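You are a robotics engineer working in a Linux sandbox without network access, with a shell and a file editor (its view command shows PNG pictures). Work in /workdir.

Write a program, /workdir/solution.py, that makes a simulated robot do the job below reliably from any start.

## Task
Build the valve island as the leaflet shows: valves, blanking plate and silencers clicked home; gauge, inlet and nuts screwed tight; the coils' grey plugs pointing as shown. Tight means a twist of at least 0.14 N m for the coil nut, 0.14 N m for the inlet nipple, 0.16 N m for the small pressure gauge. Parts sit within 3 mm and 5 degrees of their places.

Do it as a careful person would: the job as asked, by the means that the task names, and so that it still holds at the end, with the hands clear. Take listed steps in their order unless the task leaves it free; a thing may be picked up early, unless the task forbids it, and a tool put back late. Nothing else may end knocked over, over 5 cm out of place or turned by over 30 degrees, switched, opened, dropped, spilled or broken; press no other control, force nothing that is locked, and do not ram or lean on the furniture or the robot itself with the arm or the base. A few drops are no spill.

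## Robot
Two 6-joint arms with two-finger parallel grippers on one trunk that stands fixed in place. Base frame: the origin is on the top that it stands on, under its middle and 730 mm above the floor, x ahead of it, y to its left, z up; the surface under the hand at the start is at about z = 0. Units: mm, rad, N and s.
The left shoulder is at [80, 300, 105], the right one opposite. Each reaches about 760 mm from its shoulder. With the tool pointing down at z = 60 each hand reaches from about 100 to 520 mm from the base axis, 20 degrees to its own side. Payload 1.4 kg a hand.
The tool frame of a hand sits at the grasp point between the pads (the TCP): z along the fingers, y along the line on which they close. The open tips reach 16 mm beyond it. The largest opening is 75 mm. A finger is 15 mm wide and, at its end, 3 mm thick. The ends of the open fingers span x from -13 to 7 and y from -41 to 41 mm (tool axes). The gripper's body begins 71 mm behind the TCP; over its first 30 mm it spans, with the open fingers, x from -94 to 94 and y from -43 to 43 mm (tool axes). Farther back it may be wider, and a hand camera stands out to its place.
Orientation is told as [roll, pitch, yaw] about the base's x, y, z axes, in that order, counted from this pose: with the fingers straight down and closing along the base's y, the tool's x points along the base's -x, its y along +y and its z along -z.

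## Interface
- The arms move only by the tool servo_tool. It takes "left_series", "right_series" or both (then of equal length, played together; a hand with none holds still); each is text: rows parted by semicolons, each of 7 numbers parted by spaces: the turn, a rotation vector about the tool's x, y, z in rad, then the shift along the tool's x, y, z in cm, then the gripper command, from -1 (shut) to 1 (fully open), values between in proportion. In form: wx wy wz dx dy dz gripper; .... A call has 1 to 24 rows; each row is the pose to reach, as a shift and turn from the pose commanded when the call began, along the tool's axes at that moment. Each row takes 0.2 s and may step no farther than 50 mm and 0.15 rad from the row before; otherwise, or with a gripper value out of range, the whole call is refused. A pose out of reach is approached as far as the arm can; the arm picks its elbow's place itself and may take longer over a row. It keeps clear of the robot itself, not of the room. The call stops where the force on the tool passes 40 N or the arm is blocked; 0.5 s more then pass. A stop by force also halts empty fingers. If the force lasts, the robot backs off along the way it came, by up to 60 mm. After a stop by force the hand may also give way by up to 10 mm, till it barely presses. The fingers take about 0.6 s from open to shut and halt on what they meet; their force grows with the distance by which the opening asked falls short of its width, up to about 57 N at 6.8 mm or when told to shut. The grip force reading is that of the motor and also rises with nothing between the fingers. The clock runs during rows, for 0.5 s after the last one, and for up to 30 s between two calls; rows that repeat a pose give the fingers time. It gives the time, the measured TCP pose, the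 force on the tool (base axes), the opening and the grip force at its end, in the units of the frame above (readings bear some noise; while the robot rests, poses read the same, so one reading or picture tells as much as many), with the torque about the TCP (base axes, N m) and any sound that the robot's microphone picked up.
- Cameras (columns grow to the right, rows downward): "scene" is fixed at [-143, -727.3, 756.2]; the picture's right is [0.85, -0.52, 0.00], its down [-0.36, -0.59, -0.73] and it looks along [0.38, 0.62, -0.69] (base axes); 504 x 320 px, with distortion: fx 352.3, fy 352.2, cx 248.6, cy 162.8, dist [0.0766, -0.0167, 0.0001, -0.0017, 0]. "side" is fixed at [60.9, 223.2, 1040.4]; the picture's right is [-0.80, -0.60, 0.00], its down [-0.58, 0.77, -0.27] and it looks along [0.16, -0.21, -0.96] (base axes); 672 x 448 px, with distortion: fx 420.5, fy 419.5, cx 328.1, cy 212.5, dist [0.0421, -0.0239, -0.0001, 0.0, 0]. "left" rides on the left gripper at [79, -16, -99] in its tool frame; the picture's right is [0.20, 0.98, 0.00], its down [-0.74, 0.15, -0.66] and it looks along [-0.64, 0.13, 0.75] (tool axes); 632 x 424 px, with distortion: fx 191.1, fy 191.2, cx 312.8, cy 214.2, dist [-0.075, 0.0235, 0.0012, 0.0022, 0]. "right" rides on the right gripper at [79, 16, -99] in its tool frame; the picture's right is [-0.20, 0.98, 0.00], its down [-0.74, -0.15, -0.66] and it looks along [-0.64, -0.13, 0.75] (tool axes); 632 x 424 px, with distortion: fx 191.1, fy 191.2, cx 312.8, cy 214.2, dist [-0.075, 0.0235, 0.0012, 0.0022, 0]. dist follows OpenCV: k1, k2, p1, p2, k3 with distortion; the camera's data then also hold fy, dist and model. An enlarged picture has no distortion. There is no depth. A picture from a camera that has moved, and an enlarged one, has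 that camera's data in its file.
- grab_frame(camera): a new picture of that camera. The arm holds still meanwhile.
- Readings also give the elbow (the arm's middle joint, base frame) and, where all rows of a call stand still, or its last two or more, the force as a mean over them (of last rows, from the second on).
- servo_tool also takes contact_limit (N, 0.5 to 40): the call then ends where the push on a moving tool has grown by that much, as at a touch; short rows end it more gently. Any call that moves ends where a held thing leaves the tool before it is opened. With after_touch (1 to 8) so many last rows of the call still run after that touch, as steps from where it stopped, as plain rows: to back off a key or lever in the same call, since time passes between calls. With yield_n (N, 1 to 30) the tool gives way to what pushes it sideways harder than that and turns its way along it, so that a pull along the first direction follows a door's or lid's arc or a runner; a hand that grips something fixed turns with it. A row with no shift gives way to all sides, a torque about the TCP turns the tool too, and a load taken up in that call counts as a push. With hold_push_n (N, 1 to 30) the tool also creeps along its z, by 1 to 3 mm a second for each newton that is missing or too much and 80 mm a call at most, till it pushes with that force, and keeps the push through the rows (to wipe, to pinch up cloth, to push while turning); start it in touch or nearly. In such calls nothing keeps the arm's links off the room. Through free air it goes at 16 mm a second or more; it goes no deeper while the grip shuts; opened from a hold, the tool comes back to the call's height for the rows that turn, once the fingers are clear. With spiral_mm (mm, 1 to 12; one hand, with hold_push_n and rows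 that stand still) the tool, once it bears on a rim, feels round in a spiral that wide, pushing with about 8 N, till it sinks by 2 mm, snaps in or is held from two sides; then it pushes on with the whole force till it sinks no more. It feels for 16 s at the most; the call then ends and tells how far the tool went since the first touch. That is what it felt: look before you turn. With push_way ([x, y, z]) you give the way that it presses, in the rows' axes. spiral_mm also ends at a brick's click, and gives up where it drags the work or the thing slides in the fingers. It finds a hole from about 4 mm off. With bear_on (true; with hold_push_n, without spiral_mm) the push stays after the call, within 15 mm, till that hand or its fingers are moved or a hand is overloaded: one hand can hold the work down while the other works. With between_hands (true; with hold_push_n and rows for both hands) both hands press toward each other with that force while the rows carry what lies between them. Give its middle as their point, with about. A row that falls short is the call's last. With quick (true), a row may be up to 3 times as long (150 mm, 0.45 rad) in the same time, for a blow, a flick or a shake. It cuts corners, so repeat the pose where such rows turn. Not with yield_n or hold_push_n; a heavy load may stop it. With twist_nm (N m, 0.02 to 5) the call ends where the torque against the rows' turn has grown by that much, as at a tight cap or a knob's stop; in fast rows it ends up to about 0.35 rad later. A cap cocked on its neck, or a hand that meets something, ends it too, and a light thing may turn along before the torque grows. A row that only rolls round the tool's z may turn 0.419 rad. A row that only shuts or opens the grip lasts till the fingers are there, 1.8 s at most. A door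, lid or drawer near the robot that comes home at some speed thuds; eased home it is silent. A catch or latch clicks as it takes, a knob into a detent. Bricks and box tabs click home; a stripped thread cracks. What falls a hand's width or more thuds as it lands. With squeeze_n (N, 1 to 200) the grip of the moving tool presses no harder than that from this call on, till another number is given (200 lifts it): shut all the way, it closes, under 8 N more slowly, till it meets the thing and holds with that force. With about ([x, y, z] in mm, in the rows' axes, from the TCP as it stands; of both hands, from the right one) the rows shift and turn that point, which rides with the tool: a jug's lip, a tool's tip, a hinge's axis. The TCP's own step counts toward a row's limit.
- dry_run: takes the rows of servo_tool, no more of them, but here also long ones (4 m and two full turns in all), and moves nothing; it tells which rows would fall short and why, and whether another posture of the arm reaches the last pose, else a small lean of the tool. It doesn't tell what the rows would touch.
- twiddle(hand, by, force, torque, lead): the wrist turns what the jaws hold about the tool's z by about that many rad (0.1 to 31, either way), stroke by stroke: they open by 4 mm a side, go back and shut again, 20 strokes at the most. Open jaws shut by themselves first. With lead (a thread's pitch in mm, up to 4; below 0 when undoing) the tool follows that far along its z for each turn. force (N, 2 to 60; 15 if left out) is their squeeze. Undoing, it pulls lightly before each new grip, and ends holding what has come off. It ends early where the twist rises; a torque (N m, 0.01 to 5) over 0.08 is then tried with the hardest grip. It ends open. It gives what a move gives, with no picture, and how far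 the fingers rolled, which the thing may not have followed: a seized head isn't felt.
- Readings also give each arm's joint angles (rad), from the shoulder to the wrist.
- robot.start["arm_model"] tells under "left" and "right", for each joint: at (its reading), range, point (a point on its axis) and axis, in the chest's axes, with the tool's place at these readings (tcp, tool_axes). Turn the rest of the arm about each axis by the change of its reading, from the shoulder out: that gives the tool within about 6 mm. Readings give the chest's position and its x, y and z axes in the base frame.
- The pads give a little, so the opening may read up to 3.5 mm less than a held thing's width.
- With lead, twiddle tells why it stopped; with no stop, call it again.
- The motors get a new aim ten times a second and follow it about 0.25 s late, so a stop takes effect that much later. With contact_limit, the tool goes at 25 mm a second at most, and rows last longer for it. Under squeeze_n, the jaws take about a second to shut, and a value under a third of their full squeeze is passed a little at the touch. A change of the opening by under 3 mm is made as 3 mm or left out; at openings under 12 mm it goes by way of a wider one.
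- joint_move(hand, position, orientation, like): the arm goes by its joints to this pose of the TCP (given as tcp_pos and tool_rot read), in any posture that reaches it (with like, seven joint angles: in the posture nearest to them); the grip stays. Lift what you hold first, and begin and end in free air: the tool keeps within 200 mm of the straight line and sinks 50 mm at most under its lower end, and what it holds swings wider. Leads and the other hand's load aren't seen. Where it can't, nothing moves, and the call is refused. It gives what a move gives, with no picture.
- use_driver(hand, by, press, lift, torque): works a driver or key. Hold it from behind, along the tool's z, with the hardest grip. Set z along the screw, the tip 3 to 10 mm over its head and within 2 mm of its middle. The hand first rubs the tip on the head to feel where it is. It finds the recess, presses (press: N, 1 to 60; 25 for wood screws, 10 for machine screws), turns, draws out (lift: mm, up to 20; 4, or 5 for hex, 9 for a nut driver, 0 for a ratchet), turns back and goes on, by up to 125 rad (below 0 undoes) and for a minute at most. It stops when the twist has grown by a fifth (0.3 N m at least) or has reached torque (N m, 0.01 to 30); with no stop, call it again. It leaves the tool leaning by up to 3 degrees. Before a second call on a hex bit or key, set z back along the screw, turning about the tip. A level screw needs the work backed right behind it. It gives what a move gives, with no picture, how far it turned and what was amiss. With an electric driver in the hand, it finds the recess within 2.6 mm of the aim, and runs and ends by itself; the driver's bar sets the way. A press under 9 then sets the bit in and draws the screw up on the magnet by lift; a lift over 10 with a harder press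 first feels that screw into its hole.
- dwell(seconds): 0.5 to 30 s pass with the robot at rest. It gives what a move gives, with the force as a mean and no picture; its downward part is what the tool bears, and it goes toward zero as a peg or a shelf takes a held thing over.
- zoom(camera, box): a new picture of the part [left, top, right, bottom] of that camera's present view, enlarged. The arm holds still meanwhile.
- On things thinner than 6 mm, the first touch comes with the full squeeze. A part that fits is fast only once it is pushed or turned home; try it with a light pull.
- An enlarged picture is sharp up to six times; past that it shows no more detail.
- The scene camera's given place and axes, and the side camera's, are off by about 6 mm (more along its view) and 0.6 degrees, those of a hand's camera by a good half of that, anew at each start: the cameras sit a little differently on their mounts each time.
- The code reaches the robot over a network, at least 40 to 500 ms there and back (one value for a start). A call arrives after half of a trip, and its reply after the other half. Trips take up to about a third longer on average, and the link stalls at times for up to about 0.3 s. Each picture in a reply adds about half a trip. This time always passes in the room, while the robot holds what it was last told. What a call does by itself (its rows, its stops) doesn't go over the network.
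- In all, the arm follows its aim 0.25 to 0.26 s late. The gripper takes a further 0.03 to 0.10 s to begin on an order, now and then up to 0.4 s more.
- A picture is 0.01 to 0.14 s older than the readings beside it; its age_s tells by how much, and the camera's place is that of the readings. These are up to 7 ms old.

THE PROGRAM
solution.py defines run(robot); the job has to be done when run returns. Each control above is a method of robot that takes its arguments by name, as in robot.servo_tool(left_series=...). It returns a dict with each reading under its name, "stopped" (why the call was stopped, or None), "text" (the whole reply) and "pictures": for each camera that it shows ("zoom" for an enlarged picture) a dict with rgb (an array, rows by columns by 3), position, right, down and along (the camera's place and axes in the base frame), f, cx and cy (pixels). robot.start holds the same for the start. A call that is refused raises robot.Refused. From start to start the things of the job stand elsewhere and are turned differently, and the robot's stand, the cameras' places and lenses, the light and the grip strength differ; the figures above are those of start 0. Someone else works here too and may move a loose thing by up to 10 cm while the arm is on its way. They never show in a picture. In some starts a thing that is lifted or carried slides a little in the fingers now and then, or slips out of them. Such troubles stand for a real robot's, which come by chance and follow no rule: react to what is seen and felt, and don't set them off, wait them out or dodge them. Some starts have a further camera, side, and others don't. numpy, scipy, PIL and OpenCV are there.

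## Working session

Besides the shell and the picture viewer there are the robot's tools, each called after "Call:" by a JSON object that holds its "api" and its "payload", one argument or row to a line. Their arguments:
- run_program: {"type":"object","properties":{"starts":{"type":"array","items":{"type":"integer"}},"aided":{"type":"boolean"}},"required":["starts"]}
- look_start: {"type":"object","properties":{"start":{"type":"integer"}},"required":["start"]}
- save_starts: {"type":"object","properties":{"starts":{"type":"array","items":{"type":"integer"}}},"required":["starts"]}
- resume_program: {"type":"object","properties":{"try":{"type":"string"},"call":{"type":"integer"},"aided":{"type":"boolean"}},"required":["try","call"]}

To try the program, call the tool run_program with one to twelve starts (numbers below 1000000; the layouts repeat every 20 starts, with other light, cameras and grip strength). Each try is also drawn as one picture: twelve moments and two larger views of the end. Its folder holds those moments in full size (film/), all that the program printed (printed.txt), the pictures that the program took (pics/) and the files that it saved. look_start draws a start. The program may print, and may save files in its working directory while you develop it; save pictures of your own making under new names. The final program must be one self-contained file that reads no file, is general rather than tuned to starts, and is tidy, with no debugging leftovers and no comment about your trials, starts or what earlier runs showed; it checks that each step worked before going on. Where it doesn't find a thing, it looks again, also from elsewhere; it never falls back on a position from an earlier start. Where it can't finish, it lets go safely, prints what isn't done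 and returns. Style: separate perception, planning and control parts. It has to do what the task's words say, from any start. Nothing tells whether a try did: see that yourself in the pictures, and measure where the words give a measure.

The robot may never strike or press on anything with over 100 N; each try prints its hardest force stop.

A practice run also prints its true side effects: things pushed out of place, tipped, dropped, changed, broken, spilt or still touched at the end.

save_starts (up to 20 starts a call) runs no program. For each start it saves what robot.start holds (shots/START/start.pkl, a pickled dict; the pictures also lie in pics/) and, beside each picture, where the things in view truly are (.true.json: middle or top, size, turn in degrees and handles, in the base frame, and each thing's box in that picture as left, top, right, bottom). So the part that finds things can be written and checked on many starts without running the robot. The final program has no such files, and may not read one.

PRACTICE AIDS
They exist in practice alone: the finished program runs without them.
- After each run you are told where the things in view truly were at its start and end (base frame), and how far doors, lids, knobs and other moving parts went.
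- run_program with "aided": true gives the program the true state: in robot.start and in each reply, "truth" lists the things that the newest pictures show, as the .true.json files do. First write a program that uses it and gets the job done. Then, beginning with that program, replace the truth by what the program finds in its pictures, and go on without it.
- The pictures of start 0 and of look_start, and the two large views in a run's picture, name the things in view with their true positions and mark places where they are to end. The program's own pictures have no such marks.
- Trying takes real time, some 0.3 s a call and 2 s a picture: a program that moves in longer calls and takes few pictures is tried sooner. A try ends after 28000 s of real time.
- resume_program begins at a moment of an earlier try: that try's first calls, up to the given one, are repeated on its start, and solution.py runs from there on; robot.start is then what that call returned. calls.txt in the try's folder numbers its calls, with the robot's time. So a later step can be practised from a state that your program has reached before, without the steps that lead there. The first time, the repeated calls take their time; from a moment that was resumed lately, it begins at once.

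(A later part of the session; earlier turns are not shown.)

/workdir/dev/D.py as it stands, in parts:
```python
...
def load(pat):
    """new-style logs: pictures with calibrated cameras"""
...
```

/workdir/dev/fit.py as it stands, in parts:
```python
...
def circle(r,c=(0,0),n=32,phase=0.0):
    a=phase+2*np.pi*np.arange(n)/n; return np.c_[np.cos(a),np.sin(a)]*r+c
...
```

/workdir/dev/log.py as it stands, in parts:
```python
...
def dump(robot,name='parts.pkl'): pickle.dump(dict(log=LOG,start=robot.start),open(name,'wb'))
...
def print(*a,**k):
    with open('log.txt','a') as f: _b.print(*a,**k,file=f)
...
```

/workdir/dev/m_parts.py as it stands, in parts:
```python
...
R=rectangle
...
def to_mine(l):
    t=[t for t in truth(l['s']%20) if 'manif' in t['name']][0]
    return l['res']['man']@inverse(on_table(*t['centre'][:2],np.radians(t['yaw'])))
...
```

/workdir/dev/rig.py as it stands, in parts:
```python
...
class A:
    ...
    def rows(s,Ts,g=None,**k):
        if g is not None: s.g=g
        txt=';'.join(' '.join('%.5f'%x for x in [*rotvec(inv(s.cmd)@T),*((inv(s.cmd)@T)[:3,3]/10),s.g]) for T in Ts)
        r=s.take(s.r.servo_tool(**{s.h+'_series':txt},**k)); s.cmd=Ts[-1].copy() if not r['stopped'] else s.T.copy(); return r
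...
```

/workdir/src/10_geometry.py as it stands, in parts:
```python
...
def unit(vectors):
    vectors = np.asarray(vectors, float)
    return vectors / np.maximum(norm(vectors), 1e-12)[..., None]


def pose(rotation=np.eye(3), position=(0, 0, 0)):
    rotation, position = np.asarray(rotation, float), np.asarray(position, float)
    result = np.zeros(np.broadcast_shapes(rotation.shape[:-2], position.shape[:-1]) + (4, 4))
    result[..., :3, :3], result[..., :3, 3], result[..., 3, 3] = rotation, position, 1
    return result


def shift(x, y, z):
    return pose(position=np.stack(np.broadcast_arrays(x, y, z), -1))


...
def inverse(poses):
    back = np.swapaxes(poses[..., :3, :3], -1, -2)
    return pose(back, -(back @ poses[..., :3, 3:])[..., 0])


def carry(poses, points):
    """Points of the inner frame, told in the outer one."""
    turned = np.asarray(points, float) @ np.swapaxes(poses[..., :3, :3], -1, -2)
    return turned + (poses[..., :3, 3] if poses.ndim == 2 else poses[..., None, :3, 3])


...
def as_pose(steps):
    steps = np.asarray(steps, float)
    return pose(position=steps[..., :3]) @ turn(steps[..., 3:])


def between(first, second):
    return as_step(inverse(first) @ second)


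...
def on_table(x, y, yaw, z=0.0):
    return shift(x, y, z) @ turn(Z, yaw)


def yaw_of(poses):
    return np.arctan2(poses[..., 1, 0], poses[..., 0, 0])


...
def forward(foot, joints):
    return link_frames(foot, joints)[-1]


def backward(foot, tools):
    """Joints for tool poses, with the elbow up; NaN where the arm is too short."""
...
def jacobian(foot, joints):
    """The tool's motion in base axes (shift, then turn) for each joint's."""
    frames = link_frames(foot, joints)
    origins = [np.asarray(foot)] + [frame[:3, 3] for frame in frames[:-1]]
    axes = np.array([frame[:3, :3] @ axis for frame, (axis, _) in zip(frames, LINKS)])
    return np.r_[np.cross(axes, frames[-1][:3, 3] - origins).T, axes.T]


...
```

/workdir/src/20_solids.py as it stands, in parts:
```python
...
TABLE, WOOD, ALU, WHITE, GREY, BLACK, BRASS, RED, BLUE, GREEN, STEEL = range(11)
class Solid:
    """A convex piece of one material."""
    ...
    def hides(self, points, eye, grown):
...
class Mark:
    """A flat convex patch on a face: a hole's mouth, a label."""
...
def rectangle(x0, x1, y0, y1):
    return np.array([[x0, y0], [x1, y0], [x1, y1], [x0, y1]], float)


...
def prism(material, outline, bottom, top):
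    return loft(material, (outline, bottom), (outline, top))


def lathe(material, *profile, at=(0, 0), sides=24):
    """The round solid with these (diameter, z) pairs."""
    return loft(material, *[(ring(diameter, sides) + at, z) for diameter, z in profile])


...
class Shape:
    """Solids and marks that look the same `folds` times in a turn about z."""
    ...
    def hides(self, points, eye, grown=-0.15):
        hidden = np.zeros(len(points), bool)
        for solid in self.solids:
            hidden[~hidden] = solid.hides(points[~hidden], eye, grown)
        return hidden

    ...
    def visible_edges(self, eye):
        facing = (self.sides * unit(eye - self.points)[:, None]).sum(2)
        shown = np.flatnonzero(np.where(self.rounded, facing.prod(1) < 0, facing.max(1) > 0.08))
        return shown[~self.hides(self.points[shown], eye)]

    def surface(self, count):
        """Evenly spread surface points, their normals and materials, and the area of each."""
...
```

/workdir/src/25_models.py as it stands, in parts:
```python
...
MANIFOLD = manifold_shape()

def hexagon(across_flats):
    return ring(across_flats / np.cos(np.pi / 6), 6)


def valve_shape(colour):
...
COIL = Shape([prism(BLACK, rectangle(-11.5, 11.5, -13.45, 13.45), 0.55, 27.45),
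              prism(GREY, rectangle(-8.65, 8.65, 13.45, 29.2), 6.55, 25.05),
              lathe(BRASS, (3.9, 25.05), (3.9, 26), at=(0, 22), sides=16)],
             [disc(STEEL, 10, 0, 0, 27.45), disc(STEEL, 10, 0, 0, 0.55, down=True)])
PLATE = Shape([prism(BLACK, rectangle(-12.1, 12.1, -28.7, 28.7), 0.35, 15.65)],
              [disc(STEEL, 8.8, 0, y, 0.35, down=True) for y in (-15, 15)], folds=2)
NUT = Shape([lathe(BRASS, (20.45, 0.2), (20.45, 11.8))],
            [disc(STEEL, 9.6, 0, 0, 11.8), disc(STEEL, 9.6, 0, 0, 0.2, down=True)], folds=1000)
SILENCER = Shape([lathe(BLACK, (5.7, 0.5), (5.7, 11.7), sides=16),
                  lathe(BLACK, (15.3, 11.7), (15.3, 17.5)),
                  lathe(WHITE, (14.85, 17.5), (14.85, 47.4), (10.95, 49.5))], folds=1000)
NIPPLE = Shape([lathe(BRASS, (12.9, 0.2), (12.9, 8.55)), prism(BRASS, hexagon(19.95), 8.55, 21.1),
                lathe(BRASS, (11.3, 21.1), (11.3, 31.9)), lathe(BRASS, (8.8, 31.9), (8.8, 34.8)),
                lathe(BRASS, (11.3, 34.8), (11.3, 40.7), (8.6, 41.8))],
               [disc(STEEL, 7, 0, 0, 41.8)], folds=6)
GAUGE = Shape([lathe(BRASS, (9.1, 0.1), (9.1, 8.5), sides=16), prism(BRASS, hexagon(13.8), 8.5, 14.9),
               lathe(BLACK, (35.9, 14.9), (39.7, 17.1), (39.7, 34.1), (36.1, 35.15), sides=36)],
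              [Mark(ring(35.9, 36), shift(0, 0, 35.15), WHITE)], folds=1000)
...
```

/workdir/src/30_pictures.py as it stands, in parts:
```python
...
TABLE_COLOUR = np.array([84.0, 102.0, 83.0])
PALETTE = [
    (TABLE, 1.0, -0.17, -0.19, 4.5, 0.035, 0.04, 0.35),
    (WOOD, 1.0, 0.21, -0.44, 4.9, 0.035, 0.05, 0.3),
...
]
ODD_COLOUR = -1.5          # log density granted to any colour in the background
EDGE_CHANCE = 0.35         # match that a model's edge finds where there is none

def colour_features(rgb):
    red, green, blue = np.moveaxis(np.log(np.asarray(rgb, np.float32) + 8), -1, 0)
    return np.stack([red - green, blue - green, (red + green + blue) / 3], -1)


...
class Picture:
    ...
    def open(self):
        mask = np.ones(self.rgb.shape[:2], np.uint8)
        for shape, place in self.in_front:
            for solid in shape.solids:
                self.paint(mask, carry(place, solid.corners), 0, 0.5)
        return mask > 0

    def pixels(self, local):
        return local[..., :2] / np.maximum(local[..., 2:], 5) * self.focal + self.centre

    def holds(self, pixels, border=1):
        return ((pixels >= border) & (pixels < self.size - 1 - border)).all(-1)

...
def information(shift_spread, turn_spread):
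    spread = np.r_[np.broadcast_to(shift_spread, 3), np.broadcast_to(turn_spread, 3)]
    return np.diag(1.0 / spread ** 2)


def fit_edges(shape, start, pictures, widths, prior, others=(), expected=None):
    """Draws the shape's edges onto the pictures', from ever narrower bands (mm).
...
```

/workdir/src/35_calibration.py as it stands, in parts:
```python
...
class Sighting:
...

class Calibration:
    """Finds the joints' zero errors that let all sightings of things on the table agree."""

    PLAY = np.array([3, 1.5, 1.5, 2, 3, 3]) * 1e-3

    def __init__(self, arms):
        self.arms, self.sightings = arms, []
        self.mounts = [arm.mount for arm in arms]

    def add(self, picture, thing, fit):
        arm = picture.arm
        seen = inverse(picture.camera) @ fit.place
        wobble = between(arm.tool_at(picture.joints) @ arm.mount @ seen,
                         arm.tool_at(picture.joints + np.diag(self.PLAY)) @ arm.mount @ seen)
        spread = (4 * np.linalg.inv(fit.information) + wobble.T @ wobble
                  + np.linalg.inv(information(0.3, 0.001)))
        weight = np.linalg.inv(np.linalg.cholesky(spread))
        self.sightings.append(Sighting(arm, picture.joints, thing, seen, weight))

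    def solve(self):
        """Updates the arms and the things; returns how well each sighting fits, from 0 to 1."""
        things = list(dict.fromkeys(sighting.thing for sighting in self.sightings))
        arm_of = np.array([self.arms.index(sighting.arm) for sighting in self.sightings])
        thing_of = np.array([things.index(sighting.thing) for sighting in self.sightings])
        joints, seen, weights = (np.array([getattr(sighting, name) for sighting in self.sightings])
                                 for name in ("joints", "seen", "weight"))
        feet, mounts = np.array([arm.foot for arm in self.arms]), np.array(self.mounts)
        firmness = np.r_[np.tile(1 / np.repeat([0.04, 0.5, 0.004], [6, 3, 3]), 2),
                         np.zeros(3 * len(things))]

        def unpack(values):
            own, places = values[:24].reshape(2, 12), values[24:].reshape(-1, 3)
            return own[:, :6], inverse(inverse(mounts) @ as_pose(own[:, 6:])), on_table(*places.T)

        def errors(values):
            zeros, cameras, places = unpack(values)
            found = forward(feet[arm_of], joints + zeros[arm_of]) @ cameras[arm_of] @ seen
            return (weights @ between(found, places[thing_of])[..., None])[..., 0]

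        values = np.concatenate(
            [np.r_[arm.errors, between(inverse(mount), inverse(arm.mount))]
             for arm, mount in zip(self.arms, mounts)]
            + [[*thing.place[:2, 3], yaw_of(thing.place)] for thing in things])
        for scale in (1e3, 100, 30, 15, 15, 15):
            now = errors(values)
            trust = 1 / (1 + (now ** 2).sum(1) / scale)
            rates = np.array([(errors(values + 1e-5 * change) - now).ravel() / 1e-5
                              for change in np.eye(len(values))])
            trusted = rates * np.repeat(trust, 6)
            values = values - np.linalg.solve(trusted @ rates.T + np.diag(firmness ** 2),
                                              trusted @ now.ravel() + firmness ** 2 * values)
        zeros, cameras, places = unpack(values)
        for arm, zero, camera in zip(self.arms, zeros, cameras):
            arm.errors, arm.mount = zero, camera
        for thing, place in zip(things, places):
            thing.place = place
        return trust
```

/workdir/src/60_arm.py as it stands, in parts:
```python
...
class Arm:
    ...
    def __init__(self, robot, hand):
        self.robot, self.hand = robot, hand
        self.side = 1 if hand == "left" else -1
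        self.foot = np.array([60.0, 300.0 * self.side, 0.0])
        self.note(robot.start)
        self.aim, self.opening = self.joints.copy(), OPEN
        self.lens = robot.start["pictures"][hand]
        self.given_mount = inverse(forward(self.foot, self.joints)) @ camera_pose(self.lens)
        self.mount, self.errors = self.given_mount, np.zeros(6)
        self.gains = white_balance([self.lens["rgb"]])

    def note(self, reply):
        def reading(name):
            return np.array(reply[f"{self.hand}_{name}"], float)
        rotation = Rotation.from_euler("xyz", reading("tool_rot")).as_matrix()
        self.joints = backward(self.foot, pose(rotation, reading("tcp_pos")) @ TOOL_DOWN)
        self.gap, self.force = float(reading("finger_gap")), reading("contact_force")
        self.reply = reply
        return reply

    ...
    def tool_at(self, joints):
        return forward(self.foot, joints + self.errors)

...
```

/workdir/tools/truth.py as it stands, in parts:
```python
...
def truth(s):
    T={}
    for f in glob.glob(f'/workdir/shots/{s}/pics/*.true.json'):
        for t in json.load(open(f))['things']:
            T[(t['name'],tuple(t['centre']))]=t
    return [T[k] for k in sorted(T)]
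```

View /tmp/a.png

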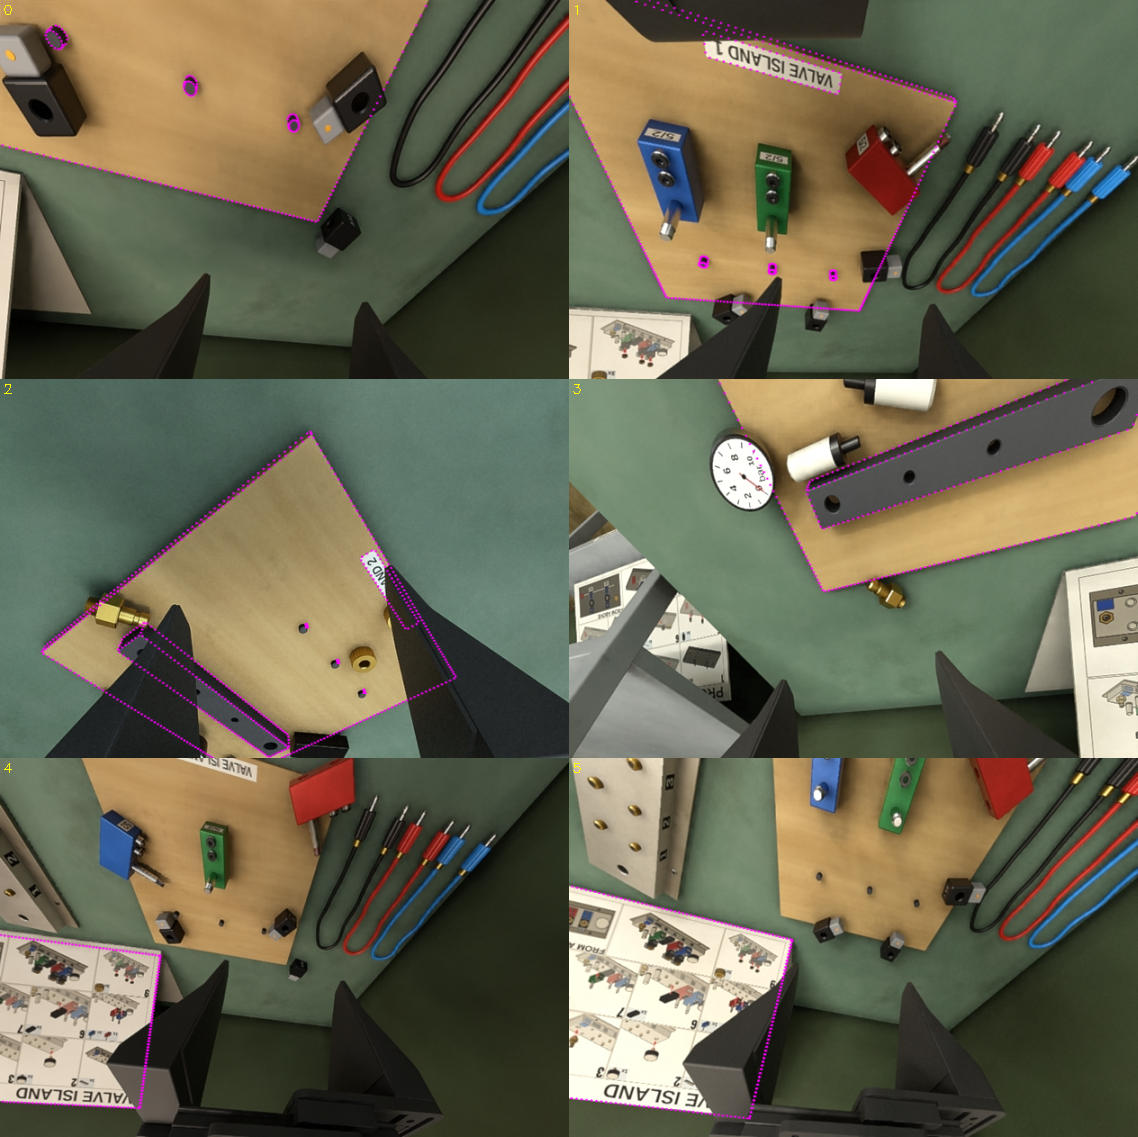

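```bash
cd /workdir; python - <<'E'
s=open('src/25_models.py').read()
new='''def board_shape(*fixtures):
    label = Mark(rectangle(-126.5, -115.3, -40.5, 40.5), shift(0, 0, BOARD_TOP), WHITE)
    return Shape([prism(WOOD, rectangle(-129.7, 129.7, -124.7, 124.7), 0, BOARD_TOP), *fixtures],
                 [label], 4)


BOARD_TOP = 9.0
VALVE_BOARD = board_shape(*[lathe(BLACK, (7, BOARD_TOP), (7, 18.5), at=(55, y), sides=12)
                            for y in (-70, 0, 70)])
FITTINGS_BOARD = board_shape(prism(BLACK, rectangle(42.3, 68, -94.7, 94.7), BOARD_TOP, 24.6),
                             *[lathe(BLACK, (5.8, BOARD_TOP), (5.8, 16.5), at=(-55, y), sides=12)
                               for y in (-20, 30, 80)])
LEAFLET = Shape([Solid([(x, y, z) for x, z in ((0, 1), (149, 259), (149, 1)) for y in (-210, 210)],
                       WHITE)], spacing=6)
TABLE_DEPTH, TABLE_WIDTH = 760.0, 1232.0
TABLE_TOP = Shape([prism(TABLE, rectangle(-TABLE_DEPTH, 0, -TABLE_WIDTH / 2, TABLE_WIDTH / 2), -1, 0)],
                  spacing=15)


'''
s=s.replace('def hexagon',new+'def hexagon')
open('src/25_models.py','w').write(s)

s=open('src/35_calibration.py').read()
s=s[:s.index('class Calibration')]+'''class Calibration:
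    """Finds the arms' errors that let all sightings of things on the table agree.

    For each arm: the joints' zeros, the camera's mount, and the tool's offset at the start."""

    PLAY = np.array([3, 1.5, 1.5, 2, 3, 3]) * 1e-3
    SPREAD = np.r_[0.015, 0.012, 0.02, 0.05, 0.03, 0.03, 0.5, 0.5, 1.5, [0.003] * 3, 3, 1.5, 3]

    def __init__(self, arms):
        self.arms, self.sightings = arms, []
        self.mounts = np.array([arm.mount for arm in arms])
        self.values = np.zeros((len(arms), len(self.SPREAD)))

    def add(self, picture, thing, fit):
        arm = picture.arm
        seen = inverse(picture.camera) @ fit.place
        wobble = between(arm.tool_at(picture.joints) @ arm.mount @ seen,
                         arm.tool_at(picture.joints + np.diag(self.PLAY)) @ arm.mount @ seen)
        spread = (4 * np.linalg.inv(fit.information) + wobble.T @ wobble
                  + np.linalg.inv(information(0.3, 0.001)))
        weight = np.linalg.inv(np.linalg.cholesky(spread))
        self.sightings.append(Sighting(arm, picture.joints, thing, seen, weight))

    def unpack(self, values):
        own, places = values[:self.values.size].reshape(self.values.shape), values[self.values.size:]
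        feet = np.array([arm.base + offset - arm.start_rates @ zeros
                         for arm, zeros, offset in zip(self.arms, own[:, :6], own[:, 12:])])
        return own[:, :6], self.mounts @ as_pose(own[:, 6:12]), feet, on_table(*places.reshape(-1, 3).T)

    def solve(self):
        """Updates the arms and the things; returns how well each sighting fits, from 0 to 1."""
        things = list(dict.fromkeys(sighting.thing for sighting in self.sightings))
        arm_of = np.array([self.arms.index(sighting.arm) for sighting in self.sightings])
        thing_of = np.array([things.index(sighting.thing) for sighting in self.sightings])
        joints, seen, weights = (np.array([getattr(sighting, name) for sighting in self.sightings])
                                 for name in ("joints", "seen", "weight"))
        firmness = np.r_[np.tile(self.SPREAD ** -2, len(self.arms)), np.full(3 * len(things), 1e-12)]

        def errors(values):
            zeros, mounts, feet, places = self.unpack(values)
            found = forward(feet[arm_of], joints + zeros[arm_of]) @ mounts[arm_of] @ seen
            return (weights @ between(found, places[thing_of])[..., None])[..., 0]

        values = np.concatenate([*self.values,
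                                 *[[*thing.place[:2, 3], yaw_of(thing.place)] for thing in things]])
        for scale in (1e3, 100, 30, 15, 15, 15):
            now = errors(values)
            trust = 1 / (1 + (now ** 2).sum(1) / scale)
            rates = np.array([(errors(values + 1e-5 * change) - now).ravel() / 1e-5
                              for change in np.eye(len(values))])
            trusted = rates * np.repeat(trust, 6)
            values = values - np.linalg.solve(trusted @ rates.T + np.diag(firmness),
                                              trusted @ now.ravel() + firmness * values)
        self.values = values[:self.values.size].reshape(self.values.shape)
        *own, places = self.unpack(values)
        for arm, zeros, mount, foot in zip(self.arms, *own):
            arm.errors, arm.mount, arm.foot = zeros, mount, foot
        for thing, place in zip(things, places):
            thing.place = place
        return trust
'''
open('src/35_calibration.py','w').write(s)

s=open('src/60_arm.py').read()
s=s.replace('''        self.foot = np.array([60.0, 300.0 * self.side, 0.0])
        self.note(robot.start)
''','''        self.base = self.foot = np.array([60.0, 300.0 * self.side, 0.0])
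        self.note(robot.start)
        self.start_rates = jacobian(self.base, self.joints)[:3]
''').replace('inverse(forward(self.foot, self.joints))','inverse(forward(self.base, self.joints))').replace('backward(self.foot, pose(rotation','backward(self.base, pose(rotation')
open('src/60_arm.py','w').write(s)
E
cat > dev/palette.py <<'E'
import sys; sys.path[:0]=['dev']
from m_parts import *
rng=np.random.default_rng(0); SAM={m:[] for m in range(10)}
SH=dict(solenoid=COIL,plate=PLATE,nut=NUT,silencer=SILENCER,nipple=NIPPLE,gauge=GAUGE,b=valve_shape(BLUE),r=valve_shape(RED),g=valve_shape(GREEN))
SURF={}
def sample(P,sh,T,n=150,others=()):
    if id(sh) not in SURF: SURF[id(sh)]=sh.surface(4000)
    p,nr,m,_=SURF[id(sh)]; C=inverse(P.camera)@T; eye=inverse(C)[:3,3]; c=(nr*unit(eye-p)).sum(1)
    k=np.flatnonzero((rng.random(len(p))<c)&(m<10)); k=k[~sh.hides(p[k]+.3*nr[k],eye)]
    e=sh.points[sh.visible_edges(eye)]; mask=np.ones(P.rgb.shape[:2],np.uint8)
    for u,v in P.pixels(carry(C,e)):
        if abs(u)<3000 and abs(v)<3000: cv2.circle(mask,(int(u),int(v)),2,0,-1)
    loc=carry(C,p[k]); uv=P.pixels(loc); ok=P.holds(uv)&(loc[:,2]>20); k=k[ok]; i=np.rint(uv[ok]).astype(int); ok=P.open[i[:,1],i[:,0]]&(mask[i[:,1],i[:,0]]>0)
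    for sh2,T2 in others: ok&=~sh2.hides(carry(inverse(T2)@T,p[k]),carry(inverse(T2),P.camera[:3,3]),4)
    f=colour_features((P.smooth*P.gains)[i[ok,1],i[ok,0]]); m=m[k[ok]]
    for mm in np.unique(m): x=f[m==mm]; SAM[mm].append(x[rng.permutation(len(x))[:n]])
FITS={k:iter(pickle.load(open(f'/tmp/fit_{k}.pkl','rb'))[1]) for k in G}
GROUND=Shape([prism(TABLE,R(100,620,-560,480),-1,0)],spacing=500)
for s in range(20,28):
    L=load(f'runs/013_start{s}/parts.pkl'); M=to_mine(L[0]); TR=truth(s%20)
    blobs=[(Shape([lathe(BLACK,(max(t['size'])*1.1,0),(max(t['size'])*1.1,t['foot_top_z'][1]),sides=8)],spacing=500),M@shift(*t['centre'][:2],0)) for t in TR if max(t['size'])<100]
    b=[t for t in TR if 'board' in t['name']][0]; yc=b['centre'][1]-310*np.sign(b['centre'][1]); B=[]
    for sg,sh in((1,VALVE_BOARD),(-1,FITTINGS_BOARD)):
        Ps=[l['P'] for l in L if l['tag']=='survey' and l['i']==(sg<0)]
        f=max((fit_edges(sh,M@shift(b['centre'][0]+dx,yc+sg*310+dy,0),Ps[::2],(20,12,6,3,1.5),information([30,30,5],[.02,.02,.1])) for dx,dy in((0,0),(-20,-20),(20,20))),key=lambda f:f.share); B.append((sh,f.place))
    fixed=B+[(MANIFOLD,L[0]['res']['man']),(Shape([prism(BLACK,R(110,900,-600,-100),0,300),prism(BLACK,R(-150,100,130,400),0,15)],spacing=500),B[0][1])]
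    for l in L:
        P=l['P']
        for k in G:
            if k in l['tag']:
                v=next(FITS[k])
                if v[4]>.62: sample(P,SH[l['tag'][0] if k=='valve' else k],v[3])
        if l['tag'] in('survey','wide'):
            sample(P,GROUND,np.eye(4),150,blobs+fixed)
            for sh,T in B: sample(P,sh,T,100,blobs)
        if l['tag']=='cal': sample(P,MANIFOLD,l['res']['man'],100)
        P.__dict__.pop('smooth',None)
SAM={m:np.concatenate(v) for m,v in SAM.items()}; pickle.dump(SAM,open('/tmp/sam.pkl','wb')); print({m:len(v) for m,v in SAM.items()})
E
python dev/palette.py
cat > dev/gmm.py <<'E'
import sys; sys.path[:0]=['dev']
from D import *
SAM=pickle.load(open('/tmp/sam.pkl','rb')); rng=np.random.default_rng(0); names='TABLE WOOD ALU WHITE GREY BLACK BRASS RED BLUE GREEN'.split(); rows=[]
for m,K in zip(range(10),(3,2,3,2,3,3,4,3,3,3)):
    x=SAM[m]; x=x[rng.permutation(len(x))[:20000]]; best=None
    for rep in range(4):
        mu=x[rng.integers(len(x),size=K)]; sd=np.tile(x.std(0),(K,1)); w=np.ones(K)/K
        for it in range(60):
            p=w*np.exp(-.5*(((x[:,None]-mu)/sd)**2).sum(2))/sd.prod(1)/15.75; tot=p.sum(1)+.04; r=p/tot[:,None]
            n=r.sum(0)+1e-6; w=n/n.sum(); mu=r.T@x/n[:,None]; sd=np.sqrt(np.einsum('nk,nkj->kj',r,(x[:,None]-mu)**2)/n[:,None]+np.array([.015,.02,.1])**2)
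        if best is None or np.log(tot).mean()>best[0]: best=np.log(tot).mean(),w,mu,sd,r.sum()/len(x)
    _,w,mu,sd,cov=best
    for k in np.argsort(-w): rows.append('    (%s, %.2f, %.2f, %.2f, %.2f, %.3f, %.3f, %.2f),'%(names[m],w[k],*mu[k],*sd[k]))
print('\n'.join(rows))
s=open('src/30_pictures.py').read(); a=s.index('PALETTE = [\n')+12; b=s.index(']\nODD_COLOUR')
open('src/30_pictures.py','w').write(s[:a]+'\n'.join(rows)+'\n'+s[b:])
E
python dev/gmm.py
```

```text
{0: 29502, 1: 30422, 2: 14000, 3: 8024, 4: 4594, 5: 20462, 6: 8284, 7: 2100, 8: 2956, 9: 2100}
    (TABLE, 0.97, -0.18, -0.19, 4.58, 0.021, 0.025, 0.17),
    (TABLE, 0.02, -0.19, -0.20, 4.30, 0.025, 0.029, 0.26),
    (TABLE, 0.01, -0.03, -0.16, 4.05, 0.065, 0.070, 0.28),
    (WOOD, 0.95, 0.16, -0.40, 4.86, 0.023, 0.029, 0.16),
    (WOOD, 0.05, 0.18, -0.45, 4.45, 0.023, 0.036, 0.25),
    (ALU, 0.64, 0.03, -0.13, 5.01, 0.022, 0.032, 0.20),
    (ALU, 0.19, 0.05, -0.19, 4.55, 0.029, 0.035, 0.25),
    (ALU, 0.17, -0.02, -0.06, 5.31, 0.037, 0.037, 0.14),
    (WHITE, 0.85, -0.01, -0.08, 5.17, 0.031, 0.036, 0.18),
    (WHITE, 0.15, 0.03, -0.13, 4.59, 0.031, 0.046, 0.34),
    (GREY, 0.76, -0.02, -0.04, 4.75, 0.020, 0.025, 0.24),
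    (GREY, 0.13, 0.04, -0.13, 4.17, 0.034, 0.049, 0.43),
    (GREY, 0.11, 0.11, -0.27, 3.82, 0.026, 0.059, 0.23),
    (BLACK, 0.43, 0.03, -0.08, 3.39, 0.040, 0.050, 0.43),
    (BLACK, 0.34, -0.01, -0.02, 4.27, 0.022, 0.029, 0.22),
    (BLACK, 0.24, 0.19, -0.35, 3.38, 0.043, 0.091, 0.50),
    (BRASS, 0.42, 0.21, -0.82, 4.33, 0.021, 0.055, 0.23),
    (BRASS, 0.34, 0.38, -1.18, 3.97, 0.031, 0.090, 0.19),
    (BRASS, 0.15, 0.15, -0.65, 4.79, 0.037, 0.075, 0.23),
    (BRASS, 0.09, 0.26, -0.92, 3.94, 0.069, 0.084, 0.29),
    (RED, 0.40, 1.37, -0.29, 3.50, 0.085, 0.059, 0.23),
    (RED, 0.37, 1.28, -0.23, 3.84, 0.089, 0.036, 0.17),
    (RED, 0.23, 1.05, -0.17, 4.29, 0.067, 0.029, 0.22),
    (BLUE, 0.45, -0.62, 0.56, 4.04, 0.111, 0.049, 0.28),
    (BLUE, 0.42, -0.49, 0.52, 4.57, 0.059, 0.073, 0.17),
    (BLUE, 0.13, -0.22, 0.32, 3.76, 0.114, 0.098, 0.56),
    (GREEN, 0.38, -0.90, -0.68, 3.95, 0.075, 0.046, 0.21),
    (GREEN, 0.33, -0.68, -0.54, 4.35, 0.052, 0.041, 0.16),
    (GREEN, 0.28, -0.46, -0.81, 3.37, 0.196, 0.094, 0.34),
```

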